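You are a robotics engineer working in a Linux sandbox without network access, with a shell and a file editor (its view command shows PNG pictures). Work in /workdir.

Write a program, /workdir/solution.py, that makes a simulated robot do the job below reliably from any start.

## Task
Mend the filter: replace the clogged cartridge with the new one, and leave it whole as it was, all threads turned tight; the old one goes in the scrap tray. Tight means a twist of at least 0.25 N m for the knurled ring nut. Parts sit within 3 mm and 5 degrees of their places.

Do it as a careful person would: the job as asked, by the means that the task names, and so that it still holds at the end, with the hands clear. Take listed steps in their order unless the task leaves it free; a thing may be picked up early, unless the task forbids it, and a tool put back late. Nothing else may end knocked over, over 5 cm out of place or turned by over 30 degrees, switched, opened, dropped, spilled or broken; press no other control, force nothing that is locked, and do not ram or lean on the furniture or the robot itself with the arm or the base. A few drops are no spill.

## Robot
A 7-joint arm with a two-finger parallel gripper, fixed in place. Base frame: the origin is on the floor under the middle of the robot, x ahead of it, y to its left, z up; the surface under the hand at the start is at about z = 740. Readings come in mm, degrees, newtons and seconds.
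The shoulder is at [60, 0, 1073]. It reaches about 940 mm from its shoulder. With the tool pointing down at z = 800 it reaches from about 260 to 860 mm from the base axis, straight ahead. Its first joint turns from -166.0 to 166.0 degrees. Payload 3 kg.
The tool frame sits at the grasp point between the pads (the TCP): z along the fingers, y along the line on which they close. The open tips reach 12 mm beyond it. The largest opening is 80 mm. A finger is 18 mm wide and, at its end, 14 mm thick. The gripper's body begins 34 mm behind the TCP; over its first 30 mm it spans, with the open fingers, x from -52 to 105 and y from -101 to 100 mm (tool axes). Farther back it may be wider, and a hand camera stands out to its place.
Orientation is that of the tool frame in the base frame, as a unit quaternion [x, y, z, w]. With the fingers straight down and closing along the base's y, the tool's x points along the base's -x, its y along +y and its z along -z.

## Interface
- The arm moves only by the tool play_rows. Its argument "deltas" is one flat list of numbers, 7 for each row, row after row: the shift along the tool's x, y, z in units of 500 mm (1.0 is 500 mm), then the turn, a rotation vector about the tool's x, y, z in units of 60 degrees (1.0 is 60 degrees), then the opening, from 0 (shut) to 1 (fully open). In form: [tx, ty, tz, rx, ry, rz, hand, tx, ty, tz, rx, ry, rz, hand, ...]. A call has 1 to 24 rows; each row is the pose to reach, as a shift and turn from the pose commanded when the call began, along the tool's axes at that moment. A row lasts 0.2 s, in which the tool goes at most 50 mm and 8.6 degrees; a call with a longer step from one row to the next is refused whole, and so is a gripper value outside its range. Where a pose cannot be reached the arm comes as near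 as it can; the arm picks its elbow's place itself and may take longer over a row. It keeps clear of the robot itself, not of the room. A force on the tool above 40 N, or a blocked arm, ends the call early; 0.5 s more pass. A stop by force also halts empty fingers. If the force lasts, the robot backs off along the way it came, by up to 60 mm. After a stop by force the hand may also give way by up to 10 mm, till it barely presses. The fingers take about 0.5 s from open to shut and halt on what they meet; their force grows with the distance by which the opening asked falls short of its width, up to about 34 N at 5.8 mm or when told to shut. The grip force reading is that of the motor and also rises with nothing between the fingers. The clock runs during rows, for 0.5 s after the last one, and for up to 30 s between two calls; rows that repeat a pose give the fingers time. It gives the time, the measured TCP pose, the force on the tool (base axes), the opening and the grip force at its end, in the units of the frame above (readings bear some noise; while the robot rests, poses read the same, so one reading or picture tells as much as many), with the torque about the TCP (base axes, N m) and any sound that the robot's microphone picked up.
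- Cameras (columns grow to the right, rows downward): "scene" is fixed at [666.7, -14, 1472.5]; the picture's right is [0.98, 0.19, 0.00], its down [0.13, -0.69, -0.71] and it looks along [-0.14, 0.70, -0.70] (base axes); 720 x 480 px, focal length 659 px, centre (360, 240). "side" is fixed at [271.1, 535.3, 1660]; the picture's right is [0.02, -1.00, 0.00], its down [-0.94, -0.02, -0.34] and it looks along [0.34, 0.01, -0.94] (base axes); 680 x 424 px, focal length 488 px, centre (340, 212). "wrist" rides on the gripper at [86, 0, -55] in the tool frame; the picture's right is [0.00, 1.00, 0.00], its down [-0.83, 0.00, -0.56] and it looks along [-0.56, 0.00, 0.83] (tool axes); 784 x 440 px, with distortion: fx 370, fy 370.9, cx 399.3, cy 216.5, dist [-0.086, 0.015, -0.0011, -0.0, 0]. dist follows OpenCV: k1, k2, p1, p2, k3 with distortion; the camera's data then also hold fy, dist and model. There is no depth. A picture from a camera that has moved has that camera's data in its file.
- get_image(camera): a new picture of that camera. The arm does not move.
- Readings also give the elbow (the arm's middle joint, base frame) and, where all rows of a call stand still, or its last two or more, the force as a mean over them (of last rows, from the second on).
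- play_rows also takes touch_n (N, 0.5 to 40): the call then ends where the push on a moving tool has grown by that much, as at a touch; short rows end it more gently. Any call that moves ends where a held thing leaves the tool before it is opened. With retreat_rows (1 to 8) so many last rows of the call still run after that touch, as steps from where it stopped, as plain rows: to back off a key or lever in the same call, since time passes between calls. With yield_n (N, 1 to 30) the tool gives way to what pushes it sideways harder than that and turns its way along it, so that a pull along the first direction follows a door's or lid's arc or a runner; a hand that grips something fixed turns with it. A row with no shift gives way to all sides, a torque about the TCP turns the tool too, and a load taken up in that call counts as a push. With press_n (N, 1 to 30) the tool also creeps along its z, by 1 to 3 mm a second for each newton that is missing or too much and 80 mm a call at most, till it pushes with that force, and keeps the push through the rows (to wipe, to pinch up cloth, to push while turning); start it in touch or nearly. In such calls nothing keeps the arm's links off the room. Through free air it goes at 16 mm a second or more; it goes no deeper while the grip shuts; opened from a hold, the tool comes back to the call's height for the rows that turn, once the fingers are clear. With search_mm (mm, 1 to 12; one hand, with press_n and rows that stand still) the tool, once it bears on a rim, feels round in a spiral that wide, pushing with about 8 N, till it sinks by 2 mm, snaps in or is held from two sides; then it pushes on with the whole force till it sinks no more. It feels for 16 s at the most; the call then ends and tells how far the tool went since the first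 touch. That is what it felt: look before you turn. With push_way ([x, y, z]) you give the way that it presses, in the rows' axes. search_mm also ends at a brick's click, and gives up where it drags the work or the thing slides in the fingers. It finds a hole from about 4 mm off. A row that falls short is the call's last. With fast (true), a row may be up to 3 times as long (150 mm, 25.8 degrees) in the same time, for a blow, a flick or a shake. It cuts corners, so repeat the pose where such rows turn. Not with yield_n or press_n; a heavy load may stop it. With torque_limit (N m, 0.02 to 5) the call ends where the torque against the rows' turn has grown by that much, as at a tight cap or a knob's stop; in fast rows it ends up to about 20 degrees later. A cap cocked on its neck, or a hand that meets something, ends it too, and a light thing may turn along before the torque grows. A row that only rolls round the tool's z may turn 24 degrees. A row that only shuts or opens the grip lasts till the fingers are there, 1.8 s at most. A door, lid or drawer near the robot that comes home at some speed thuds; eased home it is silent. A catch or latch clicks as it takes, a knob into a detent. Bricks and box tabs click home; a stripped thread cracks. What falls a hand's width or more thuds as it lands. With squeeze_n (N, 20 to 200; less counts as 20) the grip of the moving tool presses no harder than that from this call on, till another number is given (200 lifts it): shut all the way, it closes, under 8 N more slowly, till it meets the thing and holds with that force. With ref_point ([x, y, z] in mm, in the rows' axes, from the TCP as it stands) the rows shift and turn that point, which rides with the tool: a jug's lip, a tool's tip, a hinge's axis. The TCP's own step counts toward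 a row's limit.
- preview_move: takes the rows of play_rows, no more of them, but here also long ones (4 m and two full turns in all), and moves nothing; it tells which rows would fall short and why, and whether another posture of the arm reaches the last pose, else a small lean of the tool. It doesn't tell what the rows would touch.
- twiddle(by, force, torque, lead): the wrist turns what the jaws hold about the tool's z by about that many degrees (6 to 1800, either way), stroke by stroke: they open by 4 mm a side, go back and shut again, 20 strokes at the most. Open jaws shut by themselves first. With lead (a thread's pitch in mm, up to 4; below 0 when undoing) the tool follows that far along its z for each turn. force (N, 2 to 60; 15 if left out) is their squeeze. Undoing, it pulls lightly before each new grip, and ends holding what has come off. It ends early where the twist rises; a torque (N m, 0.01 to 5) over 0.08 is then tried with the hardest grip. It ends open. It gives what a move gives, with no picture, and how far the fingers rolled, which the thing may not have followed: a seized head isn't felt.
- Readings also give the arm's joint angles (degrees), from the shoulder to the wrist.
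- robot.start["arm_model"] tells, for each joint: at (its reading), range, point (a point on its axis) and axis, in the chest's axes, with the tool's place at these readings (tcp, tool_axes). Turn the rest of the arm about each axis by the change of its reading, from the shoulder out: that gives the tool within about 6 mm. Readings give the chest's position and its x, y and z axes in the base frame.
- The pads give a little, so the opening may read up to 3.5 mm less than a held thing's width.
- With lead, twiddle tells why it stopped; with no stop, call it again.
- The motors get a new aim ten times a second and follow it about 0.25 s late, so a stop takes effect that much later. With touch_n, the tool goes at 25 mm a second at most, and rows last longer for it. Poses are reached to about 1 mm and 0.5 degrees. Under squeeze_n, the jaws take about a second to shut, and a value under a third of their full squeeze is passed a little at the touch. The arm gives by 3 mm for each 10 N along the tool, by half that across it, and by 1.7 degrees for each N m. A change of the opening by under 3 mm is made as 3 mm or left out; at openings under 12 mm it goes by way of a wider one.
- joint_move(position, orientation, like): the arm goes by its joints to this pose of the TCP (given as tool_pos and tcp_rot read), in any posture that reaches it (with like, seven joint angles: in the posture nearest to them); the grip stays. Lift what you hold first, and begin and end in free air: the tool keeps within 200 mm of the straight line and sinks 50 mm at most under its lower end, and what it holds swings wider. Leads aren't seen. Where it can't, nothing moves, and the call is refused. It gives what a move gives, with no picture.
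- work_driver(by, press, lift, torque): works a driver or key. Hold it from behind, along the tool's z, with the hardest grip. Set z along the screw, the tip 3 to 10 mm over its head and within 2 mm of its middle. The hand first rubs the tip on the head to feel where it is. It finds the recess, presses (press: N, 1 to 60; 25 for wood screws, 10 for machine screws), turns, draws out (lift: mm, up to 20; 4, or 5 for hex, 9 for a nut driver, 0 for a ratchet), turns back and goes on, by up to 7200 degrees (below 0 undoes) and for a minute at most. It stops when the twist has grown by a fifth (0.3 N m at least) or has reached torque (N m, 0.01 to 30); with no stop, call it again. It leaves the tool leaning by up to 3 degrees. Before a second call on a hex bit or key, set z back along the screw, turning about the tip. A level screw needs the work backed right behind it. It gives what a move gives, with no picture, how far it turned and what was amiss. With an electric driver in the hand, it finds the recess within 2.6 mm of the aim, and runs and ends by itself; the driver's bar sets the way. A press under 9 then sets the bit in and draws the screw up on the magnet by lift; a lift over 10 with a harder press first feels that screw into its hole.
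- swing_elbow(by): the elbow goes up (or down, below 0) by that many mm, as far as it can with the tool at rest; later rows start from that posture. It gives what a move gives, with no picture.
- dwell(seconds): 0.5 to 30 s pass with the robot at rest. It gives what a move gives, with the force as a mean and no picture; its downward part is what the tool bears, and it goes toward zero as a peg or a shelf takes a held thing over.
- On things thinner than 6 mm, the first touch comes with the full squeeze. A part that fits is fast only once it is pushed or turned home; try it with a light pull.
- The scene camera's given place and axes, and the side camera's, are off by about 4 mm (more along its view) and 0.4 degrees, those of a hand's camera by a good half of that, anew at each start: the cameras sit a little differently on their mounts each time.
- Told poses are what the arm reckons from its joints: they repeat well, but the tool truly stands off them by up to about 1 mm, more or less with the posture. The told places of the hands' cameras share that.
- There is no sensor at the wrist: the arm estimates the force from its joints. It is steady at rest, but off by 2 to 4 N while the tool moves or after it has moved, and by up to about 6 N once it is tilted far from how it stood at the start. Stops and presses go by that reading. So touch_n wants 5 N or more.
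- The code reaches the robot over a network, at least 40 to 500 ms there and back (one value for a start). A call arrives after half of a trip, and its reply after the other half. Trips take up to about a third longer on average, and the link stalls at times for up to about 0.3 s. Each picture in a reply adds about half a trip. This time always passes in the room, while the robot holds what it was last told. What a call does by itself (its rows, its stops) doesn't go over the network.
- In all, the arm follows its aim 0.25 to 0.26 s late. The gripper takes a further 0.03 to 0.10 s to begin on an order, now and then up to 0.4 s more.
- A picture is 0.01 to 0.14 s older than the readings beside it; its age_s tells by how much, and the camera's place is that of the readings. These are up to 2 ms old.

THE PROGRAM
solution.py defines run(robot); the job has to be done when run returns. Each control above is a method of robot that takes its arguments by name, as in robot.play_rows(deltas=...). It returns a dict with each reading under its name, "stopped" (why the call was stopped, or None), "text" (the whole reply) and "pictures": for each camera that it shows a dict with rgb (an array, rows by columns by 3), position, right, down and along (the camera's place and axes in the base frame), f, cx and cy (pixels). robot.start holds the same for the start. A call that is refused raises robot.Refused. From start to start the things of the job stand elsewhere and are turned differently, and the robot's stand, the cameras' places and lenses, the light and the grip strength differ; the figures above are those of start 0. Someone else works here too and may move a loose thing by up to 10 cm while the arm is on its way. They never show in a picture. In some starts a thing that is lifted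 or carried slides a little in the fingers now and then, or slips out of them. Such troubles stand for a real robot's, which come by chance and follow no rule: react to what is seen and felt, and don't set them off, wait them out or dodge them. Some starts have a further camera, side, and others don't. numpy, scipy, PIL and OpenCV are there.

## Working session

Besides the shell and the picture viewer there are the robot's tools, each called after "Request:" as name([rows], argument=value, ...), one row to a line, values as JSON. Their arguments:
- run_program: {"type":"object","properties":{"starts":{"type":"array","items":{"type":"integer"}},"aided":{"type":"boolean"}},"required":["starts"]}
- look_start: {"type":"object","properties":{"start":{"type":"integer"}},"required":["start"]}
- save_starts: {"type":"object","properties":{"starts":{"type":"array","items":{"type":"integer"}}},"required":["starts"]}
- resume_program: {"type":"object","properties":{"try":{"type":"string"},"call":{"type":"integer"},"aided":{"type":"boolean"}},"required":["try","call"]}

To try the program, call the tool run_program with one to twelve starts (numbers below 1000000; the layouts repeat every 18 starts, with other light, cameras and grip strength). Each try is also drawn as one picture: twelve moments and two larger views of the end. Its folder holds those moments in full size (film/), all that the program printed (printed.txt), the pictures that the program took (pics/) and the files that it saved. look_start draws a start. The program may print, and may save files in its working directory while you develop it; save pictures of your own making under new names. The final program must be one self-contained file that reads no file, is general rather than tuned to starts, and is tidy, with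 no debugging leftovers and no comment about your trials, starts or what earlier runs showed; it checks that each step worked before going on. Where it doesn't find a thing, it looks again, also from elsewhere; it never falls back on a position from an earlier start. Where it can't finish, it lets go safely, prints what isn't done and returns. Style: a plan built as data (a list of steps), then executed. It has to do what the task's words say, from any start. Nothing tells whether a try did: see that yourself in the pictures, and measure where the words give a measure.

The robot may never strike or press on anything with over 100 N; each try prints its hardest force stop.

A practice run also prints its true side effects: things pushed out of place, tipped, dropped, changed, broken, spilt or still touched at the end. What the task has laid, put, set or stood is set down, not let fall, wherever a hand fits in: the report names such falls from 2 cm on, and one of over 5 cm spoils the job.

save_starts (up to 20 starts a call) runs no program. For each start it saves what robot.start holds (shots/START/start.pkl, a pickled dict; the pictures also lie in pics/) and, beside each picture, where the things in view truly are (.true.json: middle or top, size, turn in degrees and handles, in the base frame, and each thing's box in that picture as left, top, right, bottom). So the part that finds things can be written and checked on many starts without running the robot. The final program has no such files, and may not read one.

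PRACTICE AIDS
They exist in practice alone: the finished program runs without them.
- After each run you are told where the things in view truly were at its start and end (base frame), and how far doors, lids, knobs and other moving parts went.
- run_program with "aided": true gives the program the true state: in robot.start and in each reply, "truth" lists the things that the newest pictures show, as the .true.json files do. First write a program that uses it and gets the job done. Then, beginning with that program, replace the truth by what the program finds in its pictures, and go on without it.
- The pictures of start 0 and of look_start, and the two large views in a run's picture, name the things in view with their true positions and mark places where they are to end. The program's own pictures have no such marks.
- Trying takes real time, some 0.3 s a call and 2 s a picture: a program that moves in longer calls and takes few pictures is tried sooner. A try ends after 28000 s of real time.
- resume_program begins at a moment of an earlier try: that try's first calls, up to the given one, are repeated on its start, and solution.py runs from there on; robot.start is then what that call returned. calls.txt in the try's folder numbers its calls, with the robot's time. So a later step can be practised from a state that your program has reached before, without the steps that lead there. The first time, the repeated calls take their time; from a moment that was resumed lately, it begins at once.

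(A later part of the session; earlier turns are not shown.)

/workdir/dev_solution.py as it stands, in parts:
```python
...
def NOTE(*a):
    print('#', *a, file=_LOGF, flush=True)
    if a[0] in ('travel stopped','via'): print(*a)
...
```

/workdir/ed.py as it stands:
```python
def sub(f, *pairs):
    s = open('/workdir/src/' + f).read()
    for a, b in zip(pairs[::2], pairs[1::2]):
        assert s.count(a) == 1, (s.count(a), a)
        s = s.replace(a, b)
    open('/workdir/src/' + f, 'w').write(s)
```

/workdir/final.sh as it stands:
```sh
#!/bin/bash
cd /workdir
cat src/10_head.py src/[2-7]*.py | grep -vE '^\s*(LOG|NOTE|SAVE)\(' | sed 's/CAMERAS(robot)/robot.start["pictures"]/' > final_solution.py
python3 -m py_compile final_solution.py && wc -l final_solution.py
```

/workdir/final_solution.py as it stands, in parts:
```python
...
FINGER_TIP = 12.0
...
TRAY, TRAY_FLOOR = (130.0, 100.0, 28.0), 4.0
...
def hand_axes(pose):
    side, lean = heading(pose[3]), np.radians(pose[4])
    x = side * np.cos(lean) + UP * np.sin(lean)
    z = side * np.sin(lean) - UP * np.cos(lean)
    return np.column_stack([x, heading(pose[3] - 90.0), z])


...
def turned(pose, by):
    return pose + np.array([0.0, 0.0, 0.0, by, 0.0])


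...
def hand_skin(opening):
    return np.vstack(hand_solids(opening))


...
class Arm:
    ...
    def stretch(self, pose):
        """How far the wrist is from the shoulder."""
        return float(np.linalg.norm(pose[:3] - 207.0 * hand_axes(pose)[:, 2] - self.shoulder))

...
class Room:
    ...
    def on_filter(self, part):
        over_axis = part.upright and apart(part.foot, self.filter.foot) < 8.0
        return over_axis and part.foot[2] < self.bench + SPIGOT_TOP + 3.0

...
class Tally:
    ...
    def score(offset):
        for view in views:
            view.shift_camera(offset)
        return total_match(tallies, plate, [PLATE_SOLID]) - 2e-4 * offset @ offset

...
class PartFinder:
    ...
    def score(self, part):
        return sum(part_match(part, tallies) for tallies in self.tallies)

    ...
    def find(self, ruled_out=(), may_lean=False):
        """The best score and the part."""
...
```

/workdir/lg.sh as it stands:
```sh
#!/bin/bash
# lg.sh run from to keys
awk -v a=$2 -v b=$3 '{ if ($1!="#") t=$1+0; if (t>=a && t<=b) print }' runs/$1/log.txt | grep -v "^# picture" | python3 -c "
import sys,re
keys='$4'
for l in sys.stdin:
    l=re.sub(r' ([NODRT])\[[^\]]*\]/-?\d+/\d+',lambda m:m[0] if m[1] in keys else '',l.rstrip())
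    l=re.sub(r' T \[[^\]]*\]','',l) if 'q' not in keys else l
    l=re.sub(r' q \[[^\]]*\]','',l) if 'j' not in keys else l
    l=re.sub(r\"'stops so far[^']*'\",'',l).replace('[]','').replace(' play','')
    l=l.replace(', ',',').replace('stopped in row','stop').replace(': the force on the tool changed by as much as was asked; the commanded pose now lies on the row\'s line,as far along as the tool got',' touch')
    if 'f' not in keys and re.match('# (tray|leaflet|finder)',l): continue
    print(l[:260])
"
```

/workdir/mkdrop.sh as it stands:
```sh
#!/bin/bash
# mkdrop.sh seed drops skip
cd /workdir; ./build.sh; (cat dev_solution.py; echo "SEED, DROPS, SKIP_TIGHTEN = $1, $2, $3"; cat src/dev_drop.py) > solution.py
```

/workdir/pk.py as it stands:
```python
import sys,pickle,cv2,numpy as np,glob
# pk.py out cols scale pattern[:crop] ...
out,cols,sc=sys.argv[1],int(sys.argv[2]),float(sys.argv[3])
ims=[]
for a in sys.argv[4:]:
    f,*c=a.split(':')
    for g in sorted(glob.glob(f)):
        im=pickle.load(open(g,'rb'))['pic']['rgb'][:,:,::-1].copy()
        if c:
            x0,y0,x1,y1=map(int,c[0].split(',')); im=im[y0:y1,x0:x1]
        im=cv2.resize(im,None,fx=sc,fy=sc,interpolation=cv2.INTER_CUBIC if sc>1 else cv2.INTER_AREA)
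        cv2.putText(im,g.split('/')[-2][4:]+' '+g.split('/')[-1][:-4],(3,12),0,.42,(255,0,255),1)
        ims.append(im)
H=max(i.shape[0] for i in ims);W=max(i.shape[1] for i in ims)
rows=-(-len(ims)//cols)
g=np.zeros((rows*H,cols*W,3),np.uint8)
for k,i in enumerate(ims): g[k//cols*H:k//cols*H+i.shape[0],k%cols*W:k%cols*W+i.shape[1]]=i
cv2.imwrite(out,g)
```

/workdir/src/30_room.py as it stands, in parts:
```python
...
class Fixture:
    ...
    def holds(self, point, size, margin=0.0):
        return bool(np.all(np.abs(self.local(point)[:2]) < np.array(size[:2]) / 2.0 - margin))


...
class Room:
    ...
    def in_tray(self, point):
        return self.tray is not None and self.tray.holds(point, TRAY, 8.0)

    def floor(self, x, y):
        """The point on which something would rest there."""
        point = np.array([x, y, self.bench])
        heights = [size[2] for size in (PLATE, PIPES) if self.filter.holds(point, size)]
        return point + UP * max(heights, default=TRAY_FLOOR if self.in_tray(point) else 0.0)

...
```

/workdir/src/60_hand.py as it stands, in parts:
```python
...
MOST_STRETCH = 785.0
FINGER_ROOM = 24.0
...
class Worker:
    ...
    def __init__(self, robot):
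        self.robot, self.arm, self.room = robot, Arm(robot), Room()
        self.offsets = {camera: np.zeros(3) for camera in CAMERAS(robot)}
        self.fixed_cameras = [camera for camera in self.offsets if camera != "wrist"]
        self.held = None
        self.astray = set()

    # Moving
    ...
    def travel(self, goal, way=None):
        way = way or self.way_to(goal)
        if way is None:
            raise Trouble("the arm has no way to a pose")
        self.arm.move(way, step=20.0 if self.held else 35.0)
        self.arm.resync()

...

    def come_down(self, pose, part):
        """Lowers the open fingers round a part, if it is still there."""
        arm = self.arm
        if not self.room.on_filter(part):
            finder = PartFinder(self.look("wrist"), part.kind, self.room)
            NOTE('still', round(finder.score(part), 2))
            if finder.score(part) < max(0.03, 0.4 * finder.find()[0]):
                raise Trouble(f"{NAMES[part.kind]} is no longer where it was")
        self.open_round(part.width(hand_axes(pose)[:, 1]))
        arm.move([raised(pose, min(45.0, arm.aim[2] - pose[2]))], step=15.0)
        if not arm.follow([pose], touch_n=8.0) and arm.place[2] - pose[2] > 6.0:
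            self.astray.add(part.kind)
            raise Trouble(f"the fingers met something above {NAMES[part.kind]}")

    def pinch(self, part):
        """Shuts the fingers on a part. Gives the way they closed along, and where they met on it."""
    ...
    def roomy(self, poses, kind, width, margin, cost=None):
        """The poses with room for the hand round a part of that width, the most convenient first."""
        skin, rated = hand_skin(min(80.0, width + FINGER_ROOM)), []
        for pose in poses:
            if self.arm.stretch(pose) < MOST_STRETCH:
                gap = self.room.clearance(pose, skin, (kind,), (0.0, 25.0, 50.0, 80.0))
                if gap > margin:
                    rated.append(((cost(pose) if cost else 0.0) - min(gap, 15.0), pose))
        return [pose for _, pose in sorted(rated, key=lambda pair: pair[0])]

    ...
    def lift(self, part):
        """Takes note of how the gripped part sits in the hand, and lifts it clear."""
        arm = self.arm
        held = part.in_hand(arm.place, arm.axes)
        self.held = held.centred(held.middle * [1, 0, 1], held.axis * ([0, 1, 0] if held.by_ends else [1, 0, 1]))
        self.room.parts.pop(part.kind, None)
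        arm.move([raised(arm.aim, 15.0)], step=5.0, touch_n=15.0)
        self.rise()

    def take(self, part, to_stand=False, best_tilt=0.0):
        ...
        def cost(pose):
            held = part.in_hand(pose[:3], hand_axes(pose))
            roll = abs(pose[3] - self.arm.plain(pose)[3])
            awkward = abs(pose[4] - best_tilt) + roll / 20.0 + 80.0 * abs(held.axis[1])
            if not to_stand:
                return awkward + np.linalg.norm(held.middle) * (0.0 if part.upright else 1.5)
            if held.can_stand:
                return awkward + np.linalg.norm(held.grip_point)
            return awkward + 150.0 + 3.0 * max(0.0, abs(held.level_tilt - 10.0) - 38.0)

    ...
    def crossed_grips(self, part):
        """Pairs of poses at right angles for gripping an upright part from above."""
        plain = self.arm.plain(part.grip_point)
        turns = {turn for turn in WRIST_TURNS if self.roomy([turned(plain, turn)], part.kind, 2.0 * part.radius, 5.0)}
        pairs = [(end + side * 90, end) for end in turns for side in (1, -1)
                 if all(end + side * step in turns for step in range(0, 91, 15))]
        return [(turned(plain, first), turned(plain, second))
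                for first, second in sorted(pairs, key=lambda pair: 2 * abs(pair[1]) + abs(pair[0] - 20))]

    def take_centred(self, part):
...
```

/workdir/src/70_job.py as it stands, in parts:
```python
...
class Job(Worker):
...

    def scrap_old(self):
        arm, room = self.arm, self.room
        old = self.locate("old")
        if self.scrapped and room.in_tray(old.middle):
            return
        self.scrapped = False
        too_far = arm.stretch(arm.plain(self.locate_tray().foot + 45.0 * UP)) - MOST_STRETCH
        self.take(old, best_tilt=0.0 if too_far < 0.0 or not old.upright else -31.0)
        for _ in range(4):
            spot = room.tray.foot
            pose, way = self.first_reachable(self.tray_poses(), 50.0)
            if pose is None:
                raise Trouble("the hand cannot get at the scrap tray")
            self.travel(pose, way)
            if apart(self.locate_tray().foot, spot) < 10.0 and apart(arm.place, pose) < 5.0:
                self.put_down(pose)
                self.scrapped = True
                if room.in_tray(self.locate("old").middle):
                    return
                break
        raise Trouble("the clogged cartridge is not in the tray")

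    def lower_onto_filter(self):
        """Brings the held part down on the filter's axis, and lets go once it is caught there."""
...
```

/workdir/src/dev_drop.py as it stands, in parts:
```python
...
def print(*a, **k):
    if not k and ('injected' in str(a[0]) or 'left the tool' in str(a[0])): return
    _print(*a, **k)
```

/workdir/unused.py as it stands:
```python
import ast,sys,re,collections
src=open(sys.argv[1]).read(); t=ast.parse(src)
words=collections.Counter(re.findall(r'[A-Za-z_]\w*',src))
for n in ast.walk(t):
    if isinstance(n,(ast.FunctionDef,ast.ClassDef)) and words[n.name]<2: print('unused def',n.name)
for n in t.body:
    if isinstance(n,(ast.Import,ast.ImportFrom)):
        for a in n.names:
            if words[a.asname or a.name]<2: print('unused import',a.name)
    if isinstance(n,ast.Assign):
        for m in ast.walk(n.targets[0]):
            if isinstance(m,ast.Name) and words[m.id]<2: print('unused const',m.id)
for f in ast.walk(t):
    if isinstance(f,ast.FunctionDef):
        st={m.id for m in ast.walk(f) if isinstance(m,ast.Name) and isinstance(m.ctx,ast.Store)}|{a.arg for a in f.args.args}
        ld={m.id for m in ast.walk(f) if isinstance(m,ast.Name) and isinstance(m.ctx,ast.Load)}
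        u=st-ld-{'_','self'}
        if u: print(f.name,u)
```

```bash
cd /workdir && awk '/step put the clogged/{f=1} /step fit the new/{f=0} f' runs/030_start405/log.txt > runs/tmp/log.txt; ./lg.sh tmp 0 9999 OT | grep -v "^# picture" | cut -c1-190 | head -120
```

```text
# step put the clogged cartridge in the scrap tray
# take old [593.7 522.9 829.4 224.4   0. ] 4.0 30.0
553.8 [593.7,522.9,899.4,224.4,0.0] d [-0.3,0.4,-1.1] F [0.7,-1.3,-0.3] w 80.0 g 0.1  O[594,523,817]/-45/0 T[344,663,754]/-14/0
555.2 [593.5,523.1,898.8,224.4,0.0] d [0.1,0.2,0.8] F [1.1,-1.4,-0.5] w 54.0 g 0.1  O[594,523,817]/-45/0 T[344,663,754]/-14/0
556.3 [593.7,522.9,874.4,224.4,0.0] d [-0.5,0.6,0.8] F [0.2,-0.8,-0.8] w 54.0 g 0.1  O[594,523,817]/-45/0 T[344,663,754]/-14/0
558.9 [593.7,522.9,829.4,224.4,0.0] d [-0.3,0.9,0.0] F [0.6,0.2,2.4] w 54.0 g 0.1 {'touch_n': 8.0} O[594,523,817]/-45/0 T[344,663,754]/-14/0
561.4 [593.7,522.9,829.4,224.4,0.0] d [-0.4,0.4,0.3] F [-0.4,0.4,-0.9] w 30.0 g 32.8  O[593,523,818]/-45/0 T[344,663,754]/-14/0
562.8 [593.7,522.9,844.4,224.4,0.0] d [-0.4,0.4,0.5] F [0.2,-0.9,-0.7] w 30.0 g 33.3 {'touch_n': 15.0} O[593,523,833]/-45/0 T[344,663,754]/-14/0
564.3 [593.7,522.9,884.4,224.4,0.0] d [-0.2,0.2,0.5] F [0.0,-0.2,-1.9] w 30.0 g 33.7  O[593,523,873]/-45/0 T[344,663,754]/-14/0
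569.7 [343.0,665.0,833.7,231.9,-0.0] d [-0.5,-1.1,1.6] F [0.7,-1.4,0.6] w 44.1 g 0.0  O[368,634,760]/69/91 T[344,663,754]/-14/0
571.0 [343.0,665.0,833.7,231.9,-0.0] d [-1.0,-0.9,1.9] F [0.3,-0.7,0.3] w 44.1 g 0.1  O[369,633,759]/68/90 T[344,663,754]/-14/0
572.6 [343.0,665.0,833.7,231.9,-0.0] d [-1.0,-0.9,1.9] F [0.3,-0.7,0.2] w 0.0 g 26.1  O[369,633,759]/68/90 T[344,663,754]/-14/0
# DROP old row 17 of 20 [355. 658. 834. 232.  -0.]
# trouble injected slip
576.0 [342.0,664.1,864.4,232.3,0.3] d [-1.2,0.4,-0.3] F [0.3,-1.5,-1.0] w 0.0 g 25.8  O[369,633,759]/68/90 T[344,663,754]/-14/0
580.4 [503.8,429.0,1049.4,224.0,0.0] d [-1.7,-0.7,-0.1] F [1.9,-0.4,-0.5] w 0.0 g 25.9  O[369,633,759]/68/90 T[344,663,754]/-14/0
581.4 elbow [502.9,428.6,1049.4,224.0,0.0] d [-0.7,-0.4,0.5] F [2.5,0.2,-1.1] w 0.0 g 26.0  O[369,633,759]/68/90 T[344,663,754]/-14/0 ['out of reach,approached as far as the arm can: row 1']
# step put the clogged cartridge in the scrap tray
583.0 [502.9,428.6,1049.4,224.0,0.0] d [-0.3,0.4,0.1] F [0.7,-2.1,-1.5] w 80.0 g 0.1  O[369,633,759]/68/90 T[344,663,754]/-14/0
587.4 [341.9,664.1,864.4,212.0,0.0] d [-0.1,0.6,0.2] F [0.7,-0.5,0.7] w 80.0 g 0.0  O[369,633,759]/68/90 T[344,663,754]/-14/0
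591.7 [341.9,664.1,864.4,292.0,0.0] d [0.4,0.1,0.0] F [0.5,-0.6,-1.1] w 80.0 g 0.2  O[369,633,759]/68/90 T[344,663,754]/-14/0
594.7 [370.7,632.1,864.4,288.8,0.0] d [0.3,-0.1,0.0] F [-0.3,-1.1,-1.3] w 80.0 g 0.0  O[369,633,759]/68/90 T[344,663,754]/-14/0
599.0 [370.7,632.1,864.4,208.8,0.0] d [0.6,-0.1,-0.2] F [0.1,-1.2,-0.1] w 80.0 g 0.1  O[369,633,759]/68/90 T[344,663,754]/-14/0
# take old [380.1 626.4 761.4 181.    0. ] 1.5 30.0
608.7 [380.1,626.4,831.4,181.0,0.0] d [0.2,0.1,0.3] F [1.7,0.3,-0.9] w 80.0 g 0.2  O[369,633,759]/68/90 T[344,663,754]/-14/0
# still 0.63
610.8 [380.2,626.4,831.6,181.0,0.0] d [0.1,0.1,0.4] F [1.9,0.2,-0.9] w 54.0 g 0.0  O[369,633,759]/68/90 T[344,663,754]/-14/0
611.9 [380.1,626.4,806.4,181.0,0.0] d [0.5,0.3,-0.2] F [0.6,0.0,-0.7] w 54.0 g 0.1  O[369,633,759]/68/90 T[344,663,754]/-14/0
614.5 [380.1,626.4,761.4,181.0,0.0] d [0.1,0.3,-0.9] F [-0.5,0.4,1.6] w 54.0 g 0.0 {'touch_n': 8.0} O[369,634,759]/69/90 T[344,663,754]/-14/0
626.0 [380.1,626.4,761.4,181.0,0.0] d [0.0,0.3,-0.4] F [-0.3,-0.6,1.7] w 32.1 g 30.7  O[371,629,759]/90/90 T[337,661,754]/0/0
627.4 [380.1,626.4,776.4,181.0,0.0] d [0.4,-0.3,-0.9] F [1.7,-1.6,-2.5] w 32.1 g 30.8 {'touch_n': 15.0} O[371,628,773]/90/90 T[337,660,768]/0/1
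629.2 [380.1,626.4,824.4,181.0,0.0] d [-0.6,0.1,-1.4] F [1.5,-0.7,-2.9] w 32.1 g 30.7  O[370,629,821]/90/90 T[336,661,815]/0/1
633.2 [347.5,675.5,811.0,246.9,-0.2] d [0.5,0.4,-0.7] F [-0.3,-0.7,0.0] w 32.1 g 30.8  O[343,669,808]/156/90 T[299,650,802]/66/1
637.7 [275.3,700.9,811.0,252.9,-0.2] d [-0.2,0.2,-0.1] F [1.2,-1.0,-3.3] w 32.1 g 30.7  O[270,693,808]/162/90 T[229,670,802]/72/1
642.0 [210.3,715.1,811.0,258.1,-0.2] d [0.4,0.3,-0.4] F [0.8,-0.4,-1.6] w 32.1 g 30.6  O[207,707,808]/167/90 T[168,681,802]/77/2
646.0 [166.5,712.5,811.0,246.7,-0.2] d [-1.1,0.5,-0.9] F [1.5,-1.1,-0.8] w 32.1 g 29.9  O[160,706,808]/156/90 T[117,687,802]/66/2
# trouble the clogged cartridge is not in the tray
650.9 [165.9,712.7,824.4,246.7,-0.2] d [0.1,-0.6,-0.7] F [0.2,-0.3,-1.8] w 32.1 g 31.0  O[161,705,821]/156/90 T[118,686,815]/66/2
# aside [ 3.319e+02  5.544e+02  7.570e+02  3.328e+02 -2.000e-01]
655.5 [331.9,554.4,789.0,332.8,-0.2] d [0.1,-0.7,0.2] F [0.4,-1.1,-0.4] w 32.1 g 31.0  O[340,548,787]/-118/90 T[355,504,781]/152/2
658.8 [331.9,554.4,745.0,332.8,-0.2] d [0.5,0.5,16.7] F [-0.1,-0.5,0.3] w 32.1 g 29.8 {'touch_n': 7.0} O[340,550,759]/-118/90 T[356,505,754]/152/0 ["stop 13 touch"]
# put old dz 4.7
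660.0 [332.4,554.9,761.7,332.6,0.1] d [-0.7,-1.0,-0.1] F [1.4,-0.4,-0.4] w 56.1 g 0.1  O[341,549,759]/-118/90 T[356,505,754]/152/0
661.8 [332.4,554.9,864.4,332.6,0.1] d [-0.9,-2.7,-0.5] F [0.2,-1.7,0.5] w 56.1 g 0.1  O[341,549,759]/-118/90 T[356,505,754]/152/0
667.5 [503.8,429.0,1049.4,224.0,0.0] d [-1.9,-4.7,-1.2] F [0.5,-1.1,-0.9] w 56.1 g 0.1  O[341,549,759]/-118/90 T[356,505,754]/152/0
668.5 elbow [502.8,426.6,1048.8,224.0,0.0] d [-0.9,-2.2,-0.8] F [0.4,-1.4,-0.3] w 56.1 g 0.0  O[341,549,759]/-118/90 T[356,505,754]/152/0 ['out of reach,approached as far as the arm can: row
# step put the clogged cartridge in the scrap tray
669.9 [502.8,426.6,1048.8,224.0,0.0] d [-0.9,-2.2,-0.8] F [0.6,-0.4,0.9] w 80.0 g 0.0  O[341,549,759]/-118/90 T[356,505,754]/152/0
673.8 [342.5,549.6,864.4,207.8,0.0] d [-0.2,-0.4,0.4] F [2.8,0.3,-0.7] w 80.0 g 0.0  O[341,549,759]/-118/90 T[356,505,754]/152/0
678.1 [342.5,549.6,864.4,287.8,0.0] d [-0.1,-0.1,0.2] F [0.9,-0.3,-2.0] w 80.0 g 0.0  O[341,549,759]/-118/90 T[356,505,754]/152/0
# take old [346.5 549.6 757.4 328.    0. ] 1.5 30.0
687.8 [346.5,549.6,827.4,328.0,0.0] d [0.7,1.2,0.1] F [-0.5,-0.7,-1.7] w 80.0 g 0.1  O[341,549,759]/-118/90 T[356,505,754]/152/0
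# still 0.36
689.9 [346.9,550.2,827.4,328.0,0.0] d [0.2,0.6,0.1] F [-0.3,-0.8,-1.7] w 54.0 g 0.1  O[341,549,759]/-118/90 T[356,505,754]/152/0
691.1 [346.5,549.6,802.4,328.0,0.0] d [0.1,0.5,0.0] F [-0.4,-0.9,-0.1] w 54.0 g 0.1  O[341,549,759]/-118/90 T[356,505,754]/152/0
693.6 [346.5,549.6,757.4,328.0,0.0] d [0.4,1.2,-0.5] F [0.0,-0.1,-0.4] w 54.0 g 0.0 {'touch_n': 8.0} O[341,549,759]/-118/90 T[356,505,754]/152/0
701.9 [346.5,549.6,757.4,328.0,0.0] d [0.5,0.8,0.4] F [2.1,-0.2,1.4] w 32.1 g 31.5  O[343,551,759]/-122/90 T[354,507,754]/148/0
703.3 [346.5,549.6,772.4,328.0,0.0] d [0.4,1.2,0.0] F [-0.3,1.0,-2.8] w 31.9 g 31.7 {'touch_n': 15.0} O[343,551,774]/-122/90 T[354,507,768]/148/1
705.3 [346.5,549.6,824.4,328.0,0.0] d [0.2,0.3,-0.7] F [1.0,-0.8,-1.3] w 31.9 g 31.9  O[343,551,825]/-122/90 T[354,506,820]/148/1
709.1 [357.0,504.0,811.8,269.5,-0.3] d [0.3,0.6,-1.2] F [0.3,-0.8,-2.2] w 31.9 g 31.5  O[356,509,812]/179/89 T[323,476,806]/90/1
713.6 [331.0,492.0,811.8,241.2,-0.3] d [0.1,0.5,-0.4] F [1.6,1.0,-1.7] w 31.9 g 31.7  O[331,497,813]/151/89 T[288,484,807]/61/1
718.0 [260.0,516.0,811.8,233.8,-0.3] d [0.3,-0.1,-0.3] F [0.3,0.1,-0.7] w 31.9 g 31.5  O[261,520,813]/144/89 T[216,513,807]/54/1
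722.4 [204.0,552.0,811.8,225.4,-0.3] d [-0.1,-0.2,0.2] F [0.9,0.4,-0.6] w 31.9 g 31.1  O[205,556,813]/135/89 T[159,555,808]/46/1
# trouble the clogged cartridge is not in the tray
727.2 [203.9,551.9,824.4,225.4,-0.3] d [-0.0,-0.2,-0.4] F [-0.9,-0.5,-4.0] w 31.9 g 31.3  O[205,556,826]/135/89 T[159,555,820]/46/1
# aside [ 3.421e+02  5.492e+02  7.578e+02  3.328e+02 -3.000e-01]
732.1 [342.1,549.2,789.8,332.8,-0.3] d [0.1,0.8,0.7] F [-0.4,-1.0,-2.1] w 31.9 g 32.0  O[339,551,792]/-117/90 T[353,507,786]/153/2
735.6 [342.1,549.2,745.8,332.8,-0.3] d [0.1,1.4,12.7] F [0.5,0.4,0.4] w 32.1 g 31.9 {'touch_n': 7.0} O[339,551,760]/-117/90 T[353,508,755]/153/1 ["stop 13 touch"]
# put old dz 0.7
736.7 [342.2,550.6,758.5,332.9,-0.5] d [-0.2,-0.5,-0.1] F [0.1,-1.1,-1.2] w 56.1 g 0.0  O[339,551,759]/-117/90 T[353,508,754]/153/0
738.5 [342.2,550.6,864.4,332.9,-0.5] d [-0.4,-1.8,-0.8] F [1.4,-0.7,-1.7] w 56.1 g 0.0  O[339,551,759]/-117/90 T[353,508,754]/153/0
744.1 [503.8,429.0,1049.4,224.0,0.0] d [-1.1,-2.0,-0.6] F [-0.1,-0.2,-0.4] w 56.1 g 0.1  O[339,551,759]/-117/90 T[353,508,754]/153/0
# step put the clogged cartridge in the scrap tray
745.5 [503.2,428.0,1049.1,224.0,0.0] d [-0.5,-0.9,0.6] F [0.3,-0.4,-0.2] w 80.0 g 0.1  O[339,551,759]/-117/90 T[353,508,754]/153/0
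749.2 [342.2,550.6,864.4,207.9,0.0] d [0.2,-0.1,-0.1] F [0.0,-2.0,-0.7] w 80.0 g 0.1  O[339,551,759]/-117/90 T[353,508,754]/153/0
753.7 [342.2,550.6,864.4,287.9,0.0] d [0.3,0.4,0.1] F [-0.7,0.5,-0.5] w 80.0 g 0.0  O[339,551,759]/-117/90 T[353,508,754]/153/0
# take old [342.7 552.1 757.4 330.    0. ] 1.5 30.0
763.0 [342.7,552.1,827.4,330.0,0.0] d [0.4,-0.0,0.2] F [0.4,0.0,-1.0] w 80.0 g 0.1  O[339,551,759]/-117/90 T[353,508,754]/153/0
# still 0.33
765.2 [342.9,552.1,827.5,330.0,0.0] d [0.0,0.1,0.0] F [0.4,-0.3,-1.2] w 54.0 g 0.0  O[339,551,759]/-117/90 T[353,508,754]/153/0
766.4 [342.7,552.1,802.4,330.0,0.0] d [-0.2,-0.2,-0.4] F [0.7,-2.2,0.1] w 54.0 g 0.0  O[339,551,759]/-117/90 T[353,508,754]/153/0
768.9 [342.7,552.1,757.4,330.0,0.0] d [-0.2,0.1,-0.1] F [1.1,0.1,-1.3] w 54.0 g 0.1 {'touch_n': 8.0} O[339,551,759]/-117/90 T[353,508,754]/153/0
775.7 [342.7,552.1,757.4,330.0,0.0] d [-0.1,-0.1,0.1] F [2.0,-0.8,-0.4] w 32.1 g 32.5  O[341,552,759]/-120/90 T[351,508,754]/150/0
777.0 [342.7,552.1,772.4,330.0,0.0] d [0.1,0.3,-0.5] F [1.1,-0.7,-4.9] w 32.1 g 32.9 {'touch_n': 15.0} O[341,552,774]/-120/90 T[352,509,768]/150/1
779.0 [342.7,552.1,824.4,330.0,0.0] d [-0.2,-0.1,-0.5] F [0.0,0.1,-3.3] w 32.1 g 33.6  O[341,552,826]/-120/90 T[351,508,820]/150/1
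782.8 [353.0,508.0,811.5,270.0,0.4] d [0.0,-0.2,-0.3] F [0.2,-0.2,-0.6] w 32.1 g 32.6  O[351,510,813]/180/90 T[319,479,807]/90/1
787.1 [323.0,504.0,811.5,242.4,0.4] d [-0.7,0.2,-0.9] F [0.1,-1.0,-2.6] w 31.9 g 33.1  O[322,507,812]/153/89 T[279,494,806]/63/1
791.2 [253.0,517.0,811.5,249.5,0.4] d [-0.1,0.3,-0.6] F [0.6,-0.5,-1.8] w 31.9 g 32.8  O[252,520,813]/159/90 T[211,502,807]/69/1
795.1 [200.0,520.0,811.5,254.9,0.4] d [0.4,-0.4,-0.4] F [-0.6,-1.8,-0.7] w 31.9 g 33.4  O[199,522,813]/165/90 T[160,501,807]/75/1
# trouble the clogged cartridge is not in the tray
# aside [3.774e+02 5.500e+02 7.575e+02 1.500e+02 4.000e-01]
803.5 [377.4,550.0,789.5,150.0,0.4] d [0.0,-0.4,0.4] F [-0.6,-0.5,-1.8] w 31.9 g 32.8  O[380,551,792]/60/90 T[369,594,786]/-30/0
807.0 [377.4,550.0,745.5,150.0,0.4] d [0.2,0.7,11.9] F [-1.3,-2.4,1.3] w 31.9 g 32.6 {'touch_n': 7.0} O[380,552,759]/60/90 T[369,595,754]/-30/0 ["stop 14 touch"]
# put old dz -0.1
808.2 [377.6,550.7,757.4,150.3,0.3] d [0.0,0.0,0.0] F [-1.3,-1.7,0.5] w 56.1 g 0.0  O[380,552,759]/60/90 T[369,595,754]/-30/0
809.9 [377.6,550.7,864.4,150.3,0.3] d [-0.2,-0.8,0.3] F [-0.5,-1.6,-1.3] w 56.1 g 0.1  O[380,552,759]/60/90 T[369,595,754]/-30/0
811.2 elbow [377.6,550.7,864.4,150.3,0.3] d [-0.1,-0.4,0.1] F [-0.7,-1.1,-0.7] w 56.1 g 0.2  O[380,552,759]/60/90 T[369,595,754]/-30/0 ['out of reach,approached as far as the arm can: row 1'
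815.9 [503.8,429.0,1049.4,224.0,0.0] d [-1.0,-1.5,-0.4] F [-0.5,-1.6,-0.7] w 56.1 g 0.2  O[380,552,759]/60/90 T[369,595,754]/-30/0
# step put the clogged cartridge in the scrap tray
817.2 [503.3,428.2,1049.2,224.0,0.0] d [-0.7,-0.6,0.4] F [-0.2,-1.5,-0.1] w 80.0 g 0.1  O[380,552,759]/60/90 T[369,595,754]/-30/0
820.9 [377.6,550.7,864.4,205.0,0.0] d [0.7,0.6,-0.1] F [-0.8,-1.4,-0.2] w 80.0 g 0.1  O[380,552,759]/60/90 T[369,595,754]/-30/0
825.3 [377.6,550.7,864.4,285.0,0.0] d [0.4,0.6,0.2] F [-1.1,-1.9,-1.5] w 80.0 g 0.1  O[380,552,759]/60/90 T[369,595,754]/-30/0
# take old [380.9 556.5 757.4 155.    0. ] 1.5 30.0
837.5 [380.9,556.5,827.4,155.0,0.0] d [-0.4,-0.3,0.7] F [-0.3,-0.9,-1.1] w 80.0 g 0.1  O[380,552,759]/60/90 T[369,595,754]/-30/0
# still 0.48
839.4 [380.7,556.3,827.8,155.0,0.0] d [-0.2,-0.1,0.5] F [-0.3,-0.9,-1.1] w 54.0 g 0.0  O[380,552,759]/60/90 T[369,595,754]/-30/0
840.5 [380.9,556.5,802.4,155.0,0.0] d [0.3,-0.2,0.5] F [0.6,-1.4,0.2] w 54.0 g 0.1  O[380,552,759]/60/90 T[369,595,754]/-30/0
843.1 [380.9,556.5,757.4,155.0,0.0] d [0.8,0.1,0.1] F [-1.5,-1.5,0.6] w 54.0 g 0.1 {'touch_n': 8.0} O[380,552,759]/60/90 T[369,595,754]/-30/0
849.9 [380.9,556.5,757.4,155.0,0.0] d [0.5,-0.1,0.0] F [-1.9,-1.4,0.7] w 32.1 g 32.7  O[384,558,759]/65/90 T[368,601,754]/-25/0
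851.3 [380.9,556.5,772.4,155.0,0.0] d [-0.5,-0.2,-1.1] F [-0.2,-2.1,-3.7] w 32.1 g 33.3 {'touch_n': 15.0} O[383,558,773]/65/90 T[367,601,768]/-25/0
853.2 [380.9,556.5,824.4,155.0,0.0] d [-0.0,-0.2,-1.0] F [-0.7,-1.0,-3.2] w 31.9 g 32.4  O[383,558,825]/65/90 T[368,601,820]/-25/0
856.9 [371.4,598.3,811.4,212.5,0.0] d [0.4,-0.2,-1.2] F [1.2,0.5,-2.4] w 31.9 g 33.1  O[372,601,812]/122/90 T[328,611,807]/32/0
861.7 [316.4,655.8,811.4,158.7,0.0] d [0.6,0.7,0.2] F [-1.3,-0.3,-3.1] w 31.9 g 32.8  O[319,658,813]/68/90 T[301,700,808]/-22/1
866.0 [346.5,739.9,819.2,188.8,-18.0] d [0.6,-0.1,-0.6] F [-0.1,-2.0,-2.5] w 31.9 g 33.2  O[348,742,820]/95/72 T[314,770,806]/8/18
873.4 [510.7,436.2,864.4,224.1,0.0] d [-1.3,-1.0,0.5] F [-0.7,-1.6,-2.4] w 31.9 g 32.8  O[510,438,866]/134/90 T[464,439,861]/44/1
876.2 [510.7,436.2,1049.4,224.1,0.0] d [-1.5,-1.2,0.4] F [-0.3,-2.5,-3.7] w 31.9 g 33.3  O[509,437,1051]/134/90 T[464,438,1046]/44/1
883.6 [435.6,655.6,824.4,238.7,-11.8] d [0.8,-0.0,0.3] F [0.8,-2.1,-1.6] w 31.9 g 32.9  O[436,658,827]/146/78 T[392,649,815]/58/12
886.0 [396.8,770.6,819.2,246.4,-18.0] d [1.7,0.4,-0.1] F [0.1,-2.4,-1.6] w 31.9 g 32.7  O[398,773,821]/152/72 T[356,760,806]/66/18
892.4 [396.8,770.6,757.2,246.4,-18.0] d [0.2,0.1,1.9] F [-0.4,-1.3,4.2] w 32.1 g 33.3 {'touch_n': 7.0} O[396,773,761]/156/88 T[354,757,755]/66/1
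# put old dz -10.1
```

```bash
cd /workdir && for s in 402 401 410; do echo == $s; grep -B7 "trouble.*no longer" runs/030_start$s/log.txt | sed -E 's/^([0-9.]+) play (\[[^]]*\]).* (N\[[^ ]* [^ ]* [^ ]*).*(O\[[^ ]* [^ ]* [^ ]*).*/\1 \2 \3 \4/' | cut -c1-170; done
```

```text
== 402
# take new [ 564.  -715.1  780.4  320.2   47. ] 4.0 30.0
642.4 [359.5, -425.0, 850.4, 184.9, 19.4] N[564, -715, 767]/64/0 O[570, -372, 771]/-122/0
648.1 [396.7, -477.7, 850.4, 320.2, 47.0] N[564, -715, 767]/64/0 O[570, -372, 771]/-122/0
651.0 [564.0, -715.1, 850.4, 320.2, 47.0] N[564, -715, 767]/64/0 O[570, -372, 771]/-122/0
# picture 47 look wrist
# still -0.02
# finder new 1 | 0.00 [ 523.  -593.9  817.9] 0 | -0.01 [ 571.5 -711.1  767.9] 0 | -0.10 [ 572.  -715.1  755.4] 119
# trouble the new cartridge is no longer where it was
--
# finder dome 4 | -0.32 [ 517.  -599.2  827.4] 0 | 1.52 [ 429.7 -501.9  777.4] 0 | 0.71 [ 438.6 -491.8  765.9] 46
# take new [ 564.5 -715.6  780.4  320.2   47. ] 4.0 30.0
682.9 [564.5, -715.6, 850.4, 320.2, 47.0] N[564, -715, 767]/64/0 O[570, -372, 771]/-122/0
684.4 [564.5, -715.6, 850.4, 320.2, 47.0] N[564, -715, 767]/64/0 O[570, -372, 771]/-122/0
# picture 52 look wrist
# still -0.03
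# finder new 1 | 0.00 [ 523.  -593.9  817.9] 0 | -0.02 [ 576.5 -714.6  767.9] 0 | -0.08 [ 564.5 -716.1  755.4] 137
# trouble the new cartridge is no longer where it was
--
# finder dome 4 | -0.32 [ 517.  -599.2  827.4] 0 | 1.47 [ 429.7 -502.3  777.4] 0 | 0.71 [ 441.1 -494.3  765.9] 37
# take new [ 564.4 -715.6  780.4  320.2   47. ] 4.0 30.0
715.1 [564.4, -715.6, 850.4, 320.2, 47.0] N[564, -715, 767]/64/0 O[570, -372, 771]/-122/0
715.8 [564.4, -715.6, 850.4, 320.2, 47.0] N[564, -715, 767]/64/0 O[570, -372, 771]/-122/0
# picture 57 look wrist
# still -0.03
# finder new 1 | 0.00 [ 523.  -593.9  817.9] 0 | -0.02 [ 564.4 -727.6  767.9] 0 | -0.08 [ 572.4 -715.6  755.4] 135
# trouble the new cartridge is no longer where it was
== 401
# tray 1.28 [444.  612.  740.7]
# leaflet 1.03 [755.6 592.8 740.7]
# finder dome 4 | -0.31 [601.6 455.  827.7] 0 | 1.08 [431.3 467.6 777.7] 0 | 0.50 [441.3 456.1 766.2] -42
607.5 [523.0, 340.3, 850.7, 306.3, 0.0] N[577, 354, 767]/-122/0 O[444, 612, 759]/-48/90
# picture 54 look wrist
# still -0.1
# finder new 1 | 0.00 [593.5 452.9 818.2] 0 | 0.78 [576.4 354.  768.2] 0 | 0.38 [576.4 357.  755.7] 108
# trouble the new cartridge is no longer where it was
== 410
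# tray 0.86 [410.  502.  740.4]
# take old [564.8 349.2 758.4 330.    0. ] -4.0 55.0
525.0 [565.7, 346.4, 828.4, 323.3, 0.0] N[818, 270, 767]/118/0 O[502, 385, 755]/-49/90
526.0 [564.8, 349.2, 828.4, 330.0, 0.0] N[818, 270, 767]/118/0 O[502, 385, 755]/-49/90
# picture 36 look wrist
# still -0.12
# finder old 1 | -0.01 [665.5 382.1 817.9] 0 | 0.29 [311.6 209.8 767.9] 0 | 0.44 [286.6 207.8 755.4] 144
# trouble the clogged cartridge is no longer where it was
```

```bash
cd /workdir && python3 pk.py v/a.png 2 1 'runs/030_start402/p047*' 'runs/030_start402/p052*' 'runs/030_start402/p062*' 'runs/030_start410/p036*'; awk '/step fit the new/{f=1} f' runs/030_start402/log.txt | grep -E "^# (step|trouble|DROP|take|aside|put|hole|still|lowered|SEARCHED|top|no way)" | head -50 | cut -c1-100; for r in runs/0{19,25,26,27}_start*; do grep -H "^# take new" $r/log.txt | head -1; done | awk '$0~/47\. *\]|25\. *\]|-31|-43/' | cut -c1-120
```

```text
# step fit the new cartridge
# take new [ 564.  -715.1  780.4  320.2   47. ] 4.0 30.0
# still -0.02
# trouble the new cartridge is no longer where it was
# no way [ 431. -502. 1050.  127.    0.]
# step fit the new cartridge
# take new [ 564.5 -715.6  780.4  320.2   47. ] 4.0 30.0
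# still -0.03
# trouble the new cartridge is no longer where it was
# no way [ 431. -502. 1050.  127.    0.]
# step fit the new cartridge
# take new [ 564.4 -715.6  780.4  320.2   47. ] 4.0 30.0
# still -0.03
# trouble the new cartridge is no longer where it was
# no way [ 431. -502. 1050.  127.    0.]
# step fit the new cartridge
# take new [ 564.  -715.7  780.4  155.2  -43. ] 4.0 30.0
# still 0.7
# aside [ 342.3 -624.9  780.7  159.3  -42.9]
# put new dz -0.1
# still 0.73
# DROP new row 10 of 15 [ 471. -603.  875.  114.   -0.]
# trouble injected slip
# step fit the new cartridge
# take new [ 460.9 -606.   786.4  153.5  -31. ] 4.0 30.0
# still 0.63
# aside [ 359.8 -607.2  780.6  161.3  -30.9]
# put new dz -0.0
# still 0.71
# lowered new dz 0.0
# top new -0.1
# step put the dome and its nut back
# still 0.37
# DROP dome row 12 of 15 [ 511. -582.  935.  127.   -0.]
# trouble injected slip
# step put the dome and its nut back
# trouble the dome is nowhere to be seen
# step put the dome and its nut back
# trouble the dome is nowhere to be seen
# step put the dome and its nut back
# trouble the dome is nowhere to be seen
# step put the dome and its nut back
# trouble the dome is nowhere to be seen
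# step put the dome and its nut back
# trouble the dome is nowhere to be seen
# step put the dome and its nut back
# trouble the dome is nowhere to be seen
runs/019_start102/log.txt:# take new [683.1 607.2 780.  224.3 -31. ] 4.0 30.0
runs/019_start104/log.txt:# take new [817.9 269.9 781.  199.6 -31. ] 4.0 30.0
runs/019_start106/log.txt:# take new [678.5 539.7 780.5 221.1 -31. ] 4.0 30.0
runs/019_start108/log.txt:# take new [759.5 477.1 780.4 214.3 -31. ] 4.0 30.0
runs/025_start1001/log.txt:# take new [617.2 268.5 758.7 263.  -31. ] 1.5 30.0
runs/025_start1008/log.txt:# take new [760.3 476.6 780.1 214.2 -31. ] 4.0 30.0
runs/025_start1010/log.txt:# take new [ 775.8 -321.5  780.3  155.8  -31. ] 4.0 30.0
runs/026_start200/log.txt:# take new [ 775.7 -322.2  780.8  155.7  -31. ] 4.0 30.0
runs/026_start204/log.txt:# take new [ 564.4 -716.3  780.4  155.2  -43. ] 4.0 30.0
runs/026_start210/log.txt:# take new [683.8 607.5 779.7 224.2 -31. ] 4.0 30.0
runs/027_start300/log.txt:# take new [684.4 608.2 780.8 224.2 -31. ] 4.0 30.0
runs/027_start302/log.txt:# take new [818.2 270.  780.6 199.6 -31. ] 4.0 30.0
runs/027_start304/log.txt:# take new [678.7 539.6 780.1 221.1 -31. ] 4.0 30.0
runs/027_start306/log.txt:# take new [759.9 476.7 779.1 214.3 -31. ] 4.0 30.0
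runs/027_start308/log.txt:# take new [ 776.2 -322.1  780.9  155.8  -31. ] 4.0 30.0
```

View /workdir/v/a.png

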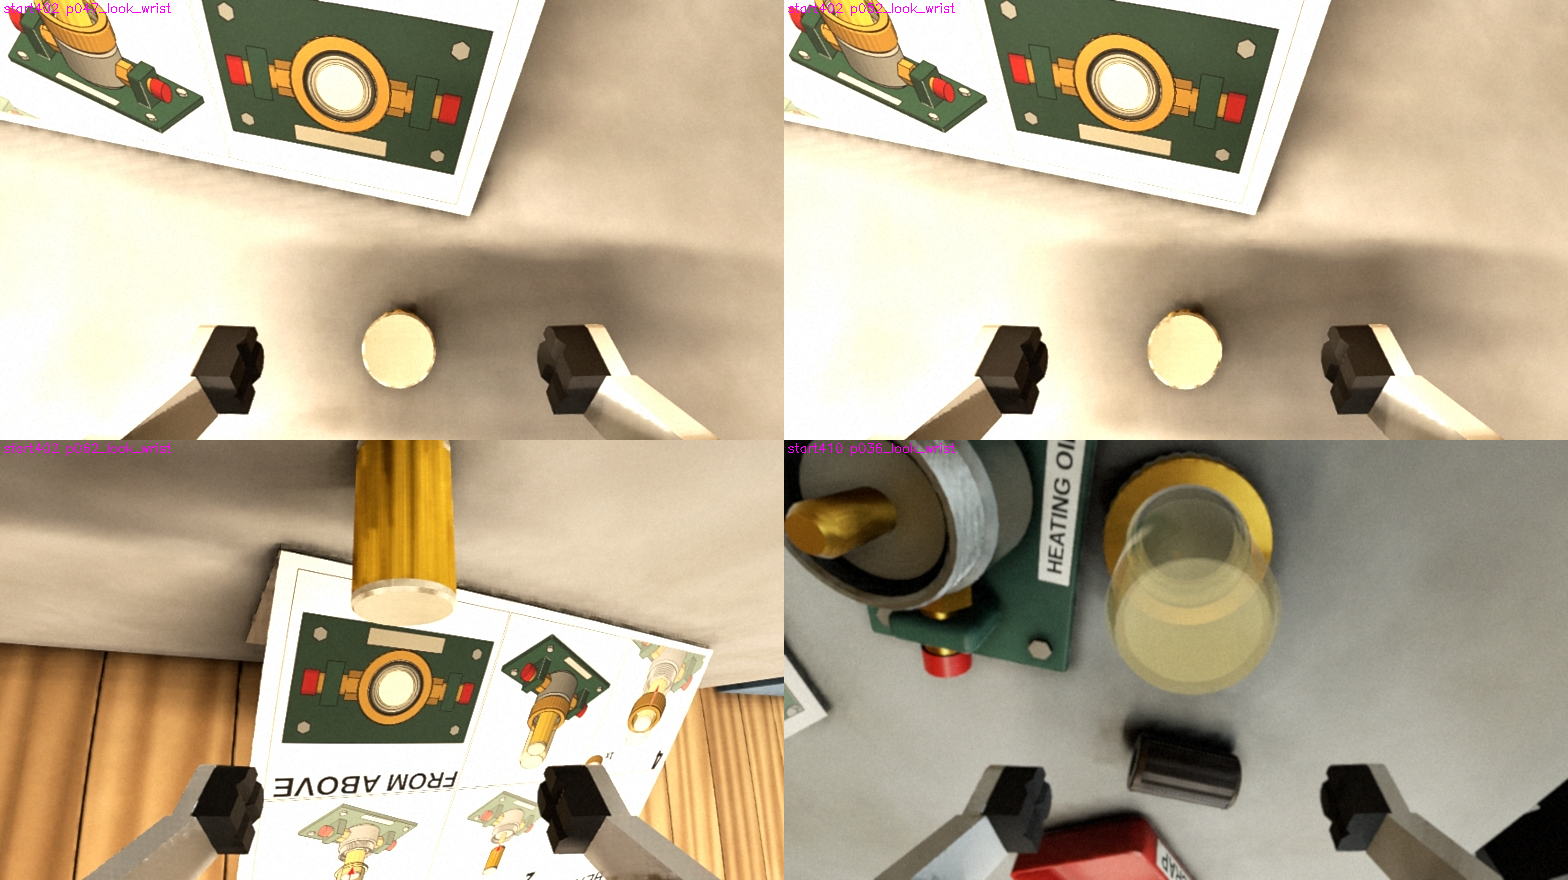

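```bash
cd /workdir && grep -h -A1 "^# still" runs/0{19,25,26,27,30}_start*/log.txt | grep -v "^--" | paste - - | python3 -c "
import sys,re
rows=[]
for l in sys.stdin:
    s=float(l.split()[2]); b=[float(x) for x in re.findall(r'\| (-?\d\.\d\d)',l)]; k=l.split()[5]
    if b: rows.append((s,max(b),k))
print(len(rows)); print(sorted(r for r in rows if r[0]<0.3 or r[0]<0.55*r[1]))"
python3 - <<'E'
import sys; sys.path.insert(0,'/workdir')
from ed import sub
sub('30_room.py', '''    def floor(self, x, y):
''', '''    def astride_tray(self, pose, opening):
        """Whether the tray's wall would be between the fingers."""
        _, closing, along = hand_axes(pose).T
        tips = [pose[:3] + FINGER_TIP * along + side * (opening / 2.0 + 7.0) * closing for side in (-1.0, 1.0)]
        if self.tray is None or tips[0][2] > self.bench + TRAY[2] + 2.0:
            return False
        return self.tray.holds(tips[0], TRAY, 3.0) != self.tray.holds(tips[1], TRAY, 3.0)

    def floor(self, x, y):
''')
sub('60_hand.py', '''        skin, rated = hand_skin(min(80.0, width + FINGER_ROOM)), []
        for pose in poses:
            if self.arm.stretch(pose) < MOST_STRETCH:
''', '''        opening = min(80.0, width + FINGER_ROOM)
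        skin, rated = hand_skin(opening), []
        for pose in poses:
            if self.arm.stretch(pose) < MOST_STRETCH and not self.room.astride_tray(pose, opening):
''', '''            NOTE('still', round(finder.score(part), 2))
            if finder.score(part) < max(0.03, 0.4 * finder.find()[0]):
''', '''            NOTE('still', round(finder.score(part), 2))
            here, anywhere = finder.score(part), finder.find()[0]
            if here < -0.07 or (anywhere > 0.4 and here < 0.4 * anywhere):
''', '''        self.astray = set()
''', '''        self.astray, self.failed_grips = set(), []
''', '''            awkward = abs(pose[4] - best_tilt) + roll / 20.0 + 80.0 * abs(held.axis[1])
''', '''            failures = sum(np.all(np.abs(pose - grip) < (15.0, 15.0, 15.0, 50.0, 5.0)) for grip in self.failed_grips)
            awkward = abs(pose[4] - best_tilt) + roll / 20.0 + 80.0 * abs(held.axis[1]) + 40.0 * failures
''', '''                self.travel(pose, way)
                self.come_down(pose, part)
                self.pinch(part)
                self.lift(part)
                return
''', '''                try:
                    self.travel(pose, way)
                    self.come_down(pose, part)
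                    self.pinch(part)
                except Trouble:
                    self.failed_grips.append(pose)
                    raise
                self.lift(part)
                return
''')
sub('70_job.py', '''    def scrap_old(self):
''', '''    def scrap_old(self):
        """Sets the clogged cartridge down in the tray; one that has slipped into it is taken up once more."""
''', '''        self.scrapped = False
        too_far''', '''        self.scrapped = room.in_tray(old.middle)
        too_far''')
E
./final.sh; awk 'length>120' final_solution.py
```

```text
216
[(-1.16, -0.02, 'new'), (-1.0, -0.01, 'new'), (-0.76, -0.0, 'new'), (-0.55, 0.68, 'new'), (-0.12, 0.44, 'old'), (-0.12, 0.78, 'new'), (-0.1, 0.78, 'new'), (-0.03, 0.0, 'new'), (-0.03, 0.0, 'new'), (-0.02, 0.0, 'new'), (-0.0, 0.0, 'new'), (0.15, 0.2, 'dome'), (0.19, 0.23, 'dome'), (0.29, 0.38, 'dome')]
1567 final_solution.py
```

```bash
cd /workdir && python3 - <<'E'
import sys; sys.path.insert(0,'/workdir')
from ed import sub
sub('60_hand.py', '''        self.astray, self.failed_grips = set(), []
''', '''        self.astray, self.tried_grips = set(), []
''', '''            failures = sum(np.all(np.abs(pose - grip) < (15.0, 15.0, 15.0, 50.0, 5.0)) for grip in self.failed_grips)
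''', '', '''+ 40.0 * failures
''', '''+ 40.0 * self.tries(pose)
''', '''                try:
                    self.travel(pose, way)
                    self.come_down(pose, part)
                    self.pinch(part)
                except Trouble:
                    self.failed_grips.append(pose)
                    raise
''', '''                self.travel(pose, way)
                self.come_down(pose, part)
                self.pinch(part)
''', '''    def come_down(self, pose, part):
        """Lowers the open fingers round a part, if it is still there."""
        arm = self.arm
        if not self.room.on_filter(part):
''', '''    def tries(self, pose):
        """How often a grip like this one was begun since something was last lifted."""
        return sum(np.all(np.abs(pose - grip) < (15.0, 15.0, 15.0, 50.0, 5.0)) for grip in self.tried_grips)

    def come_down(self, pose, part):
        """Lowers the open fingers round a part, if it is still there or was found there again."""
        arm = self.arm
        self.tried_grips.append(pose)
        if not self.room.on_filter(part) and self.tries(pose) == 1:
''', '''        self.room.parts.pop(part.kind, None)
''', '''        self.room.parts.pop(part.kind, None)
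        self.tried_grips.clear()
''', '''        return [(turned(plain, first), turned(plain, second))
                for first, second in sorted(pairs, key=lambda pair: 2 * abs(pair[1]) + abs(pair[0] - 20))]
''', '''        pairs.sort(key=lambda pair: 2 * abs(pair[1]) + abs(pair[0] - 20) + 100 * self.tries(turned(plain, pair[0])))
        return [(turned(plain, first), turned(plain, second)) for first, second in pairs]
''')
E
./final.sh; awk 'length>120' final_solution.py; python3 unused.py final_solution.py; ./mkdrop.sh 5 1 True
```

```text
1568 final_solution.py
unused def run
```

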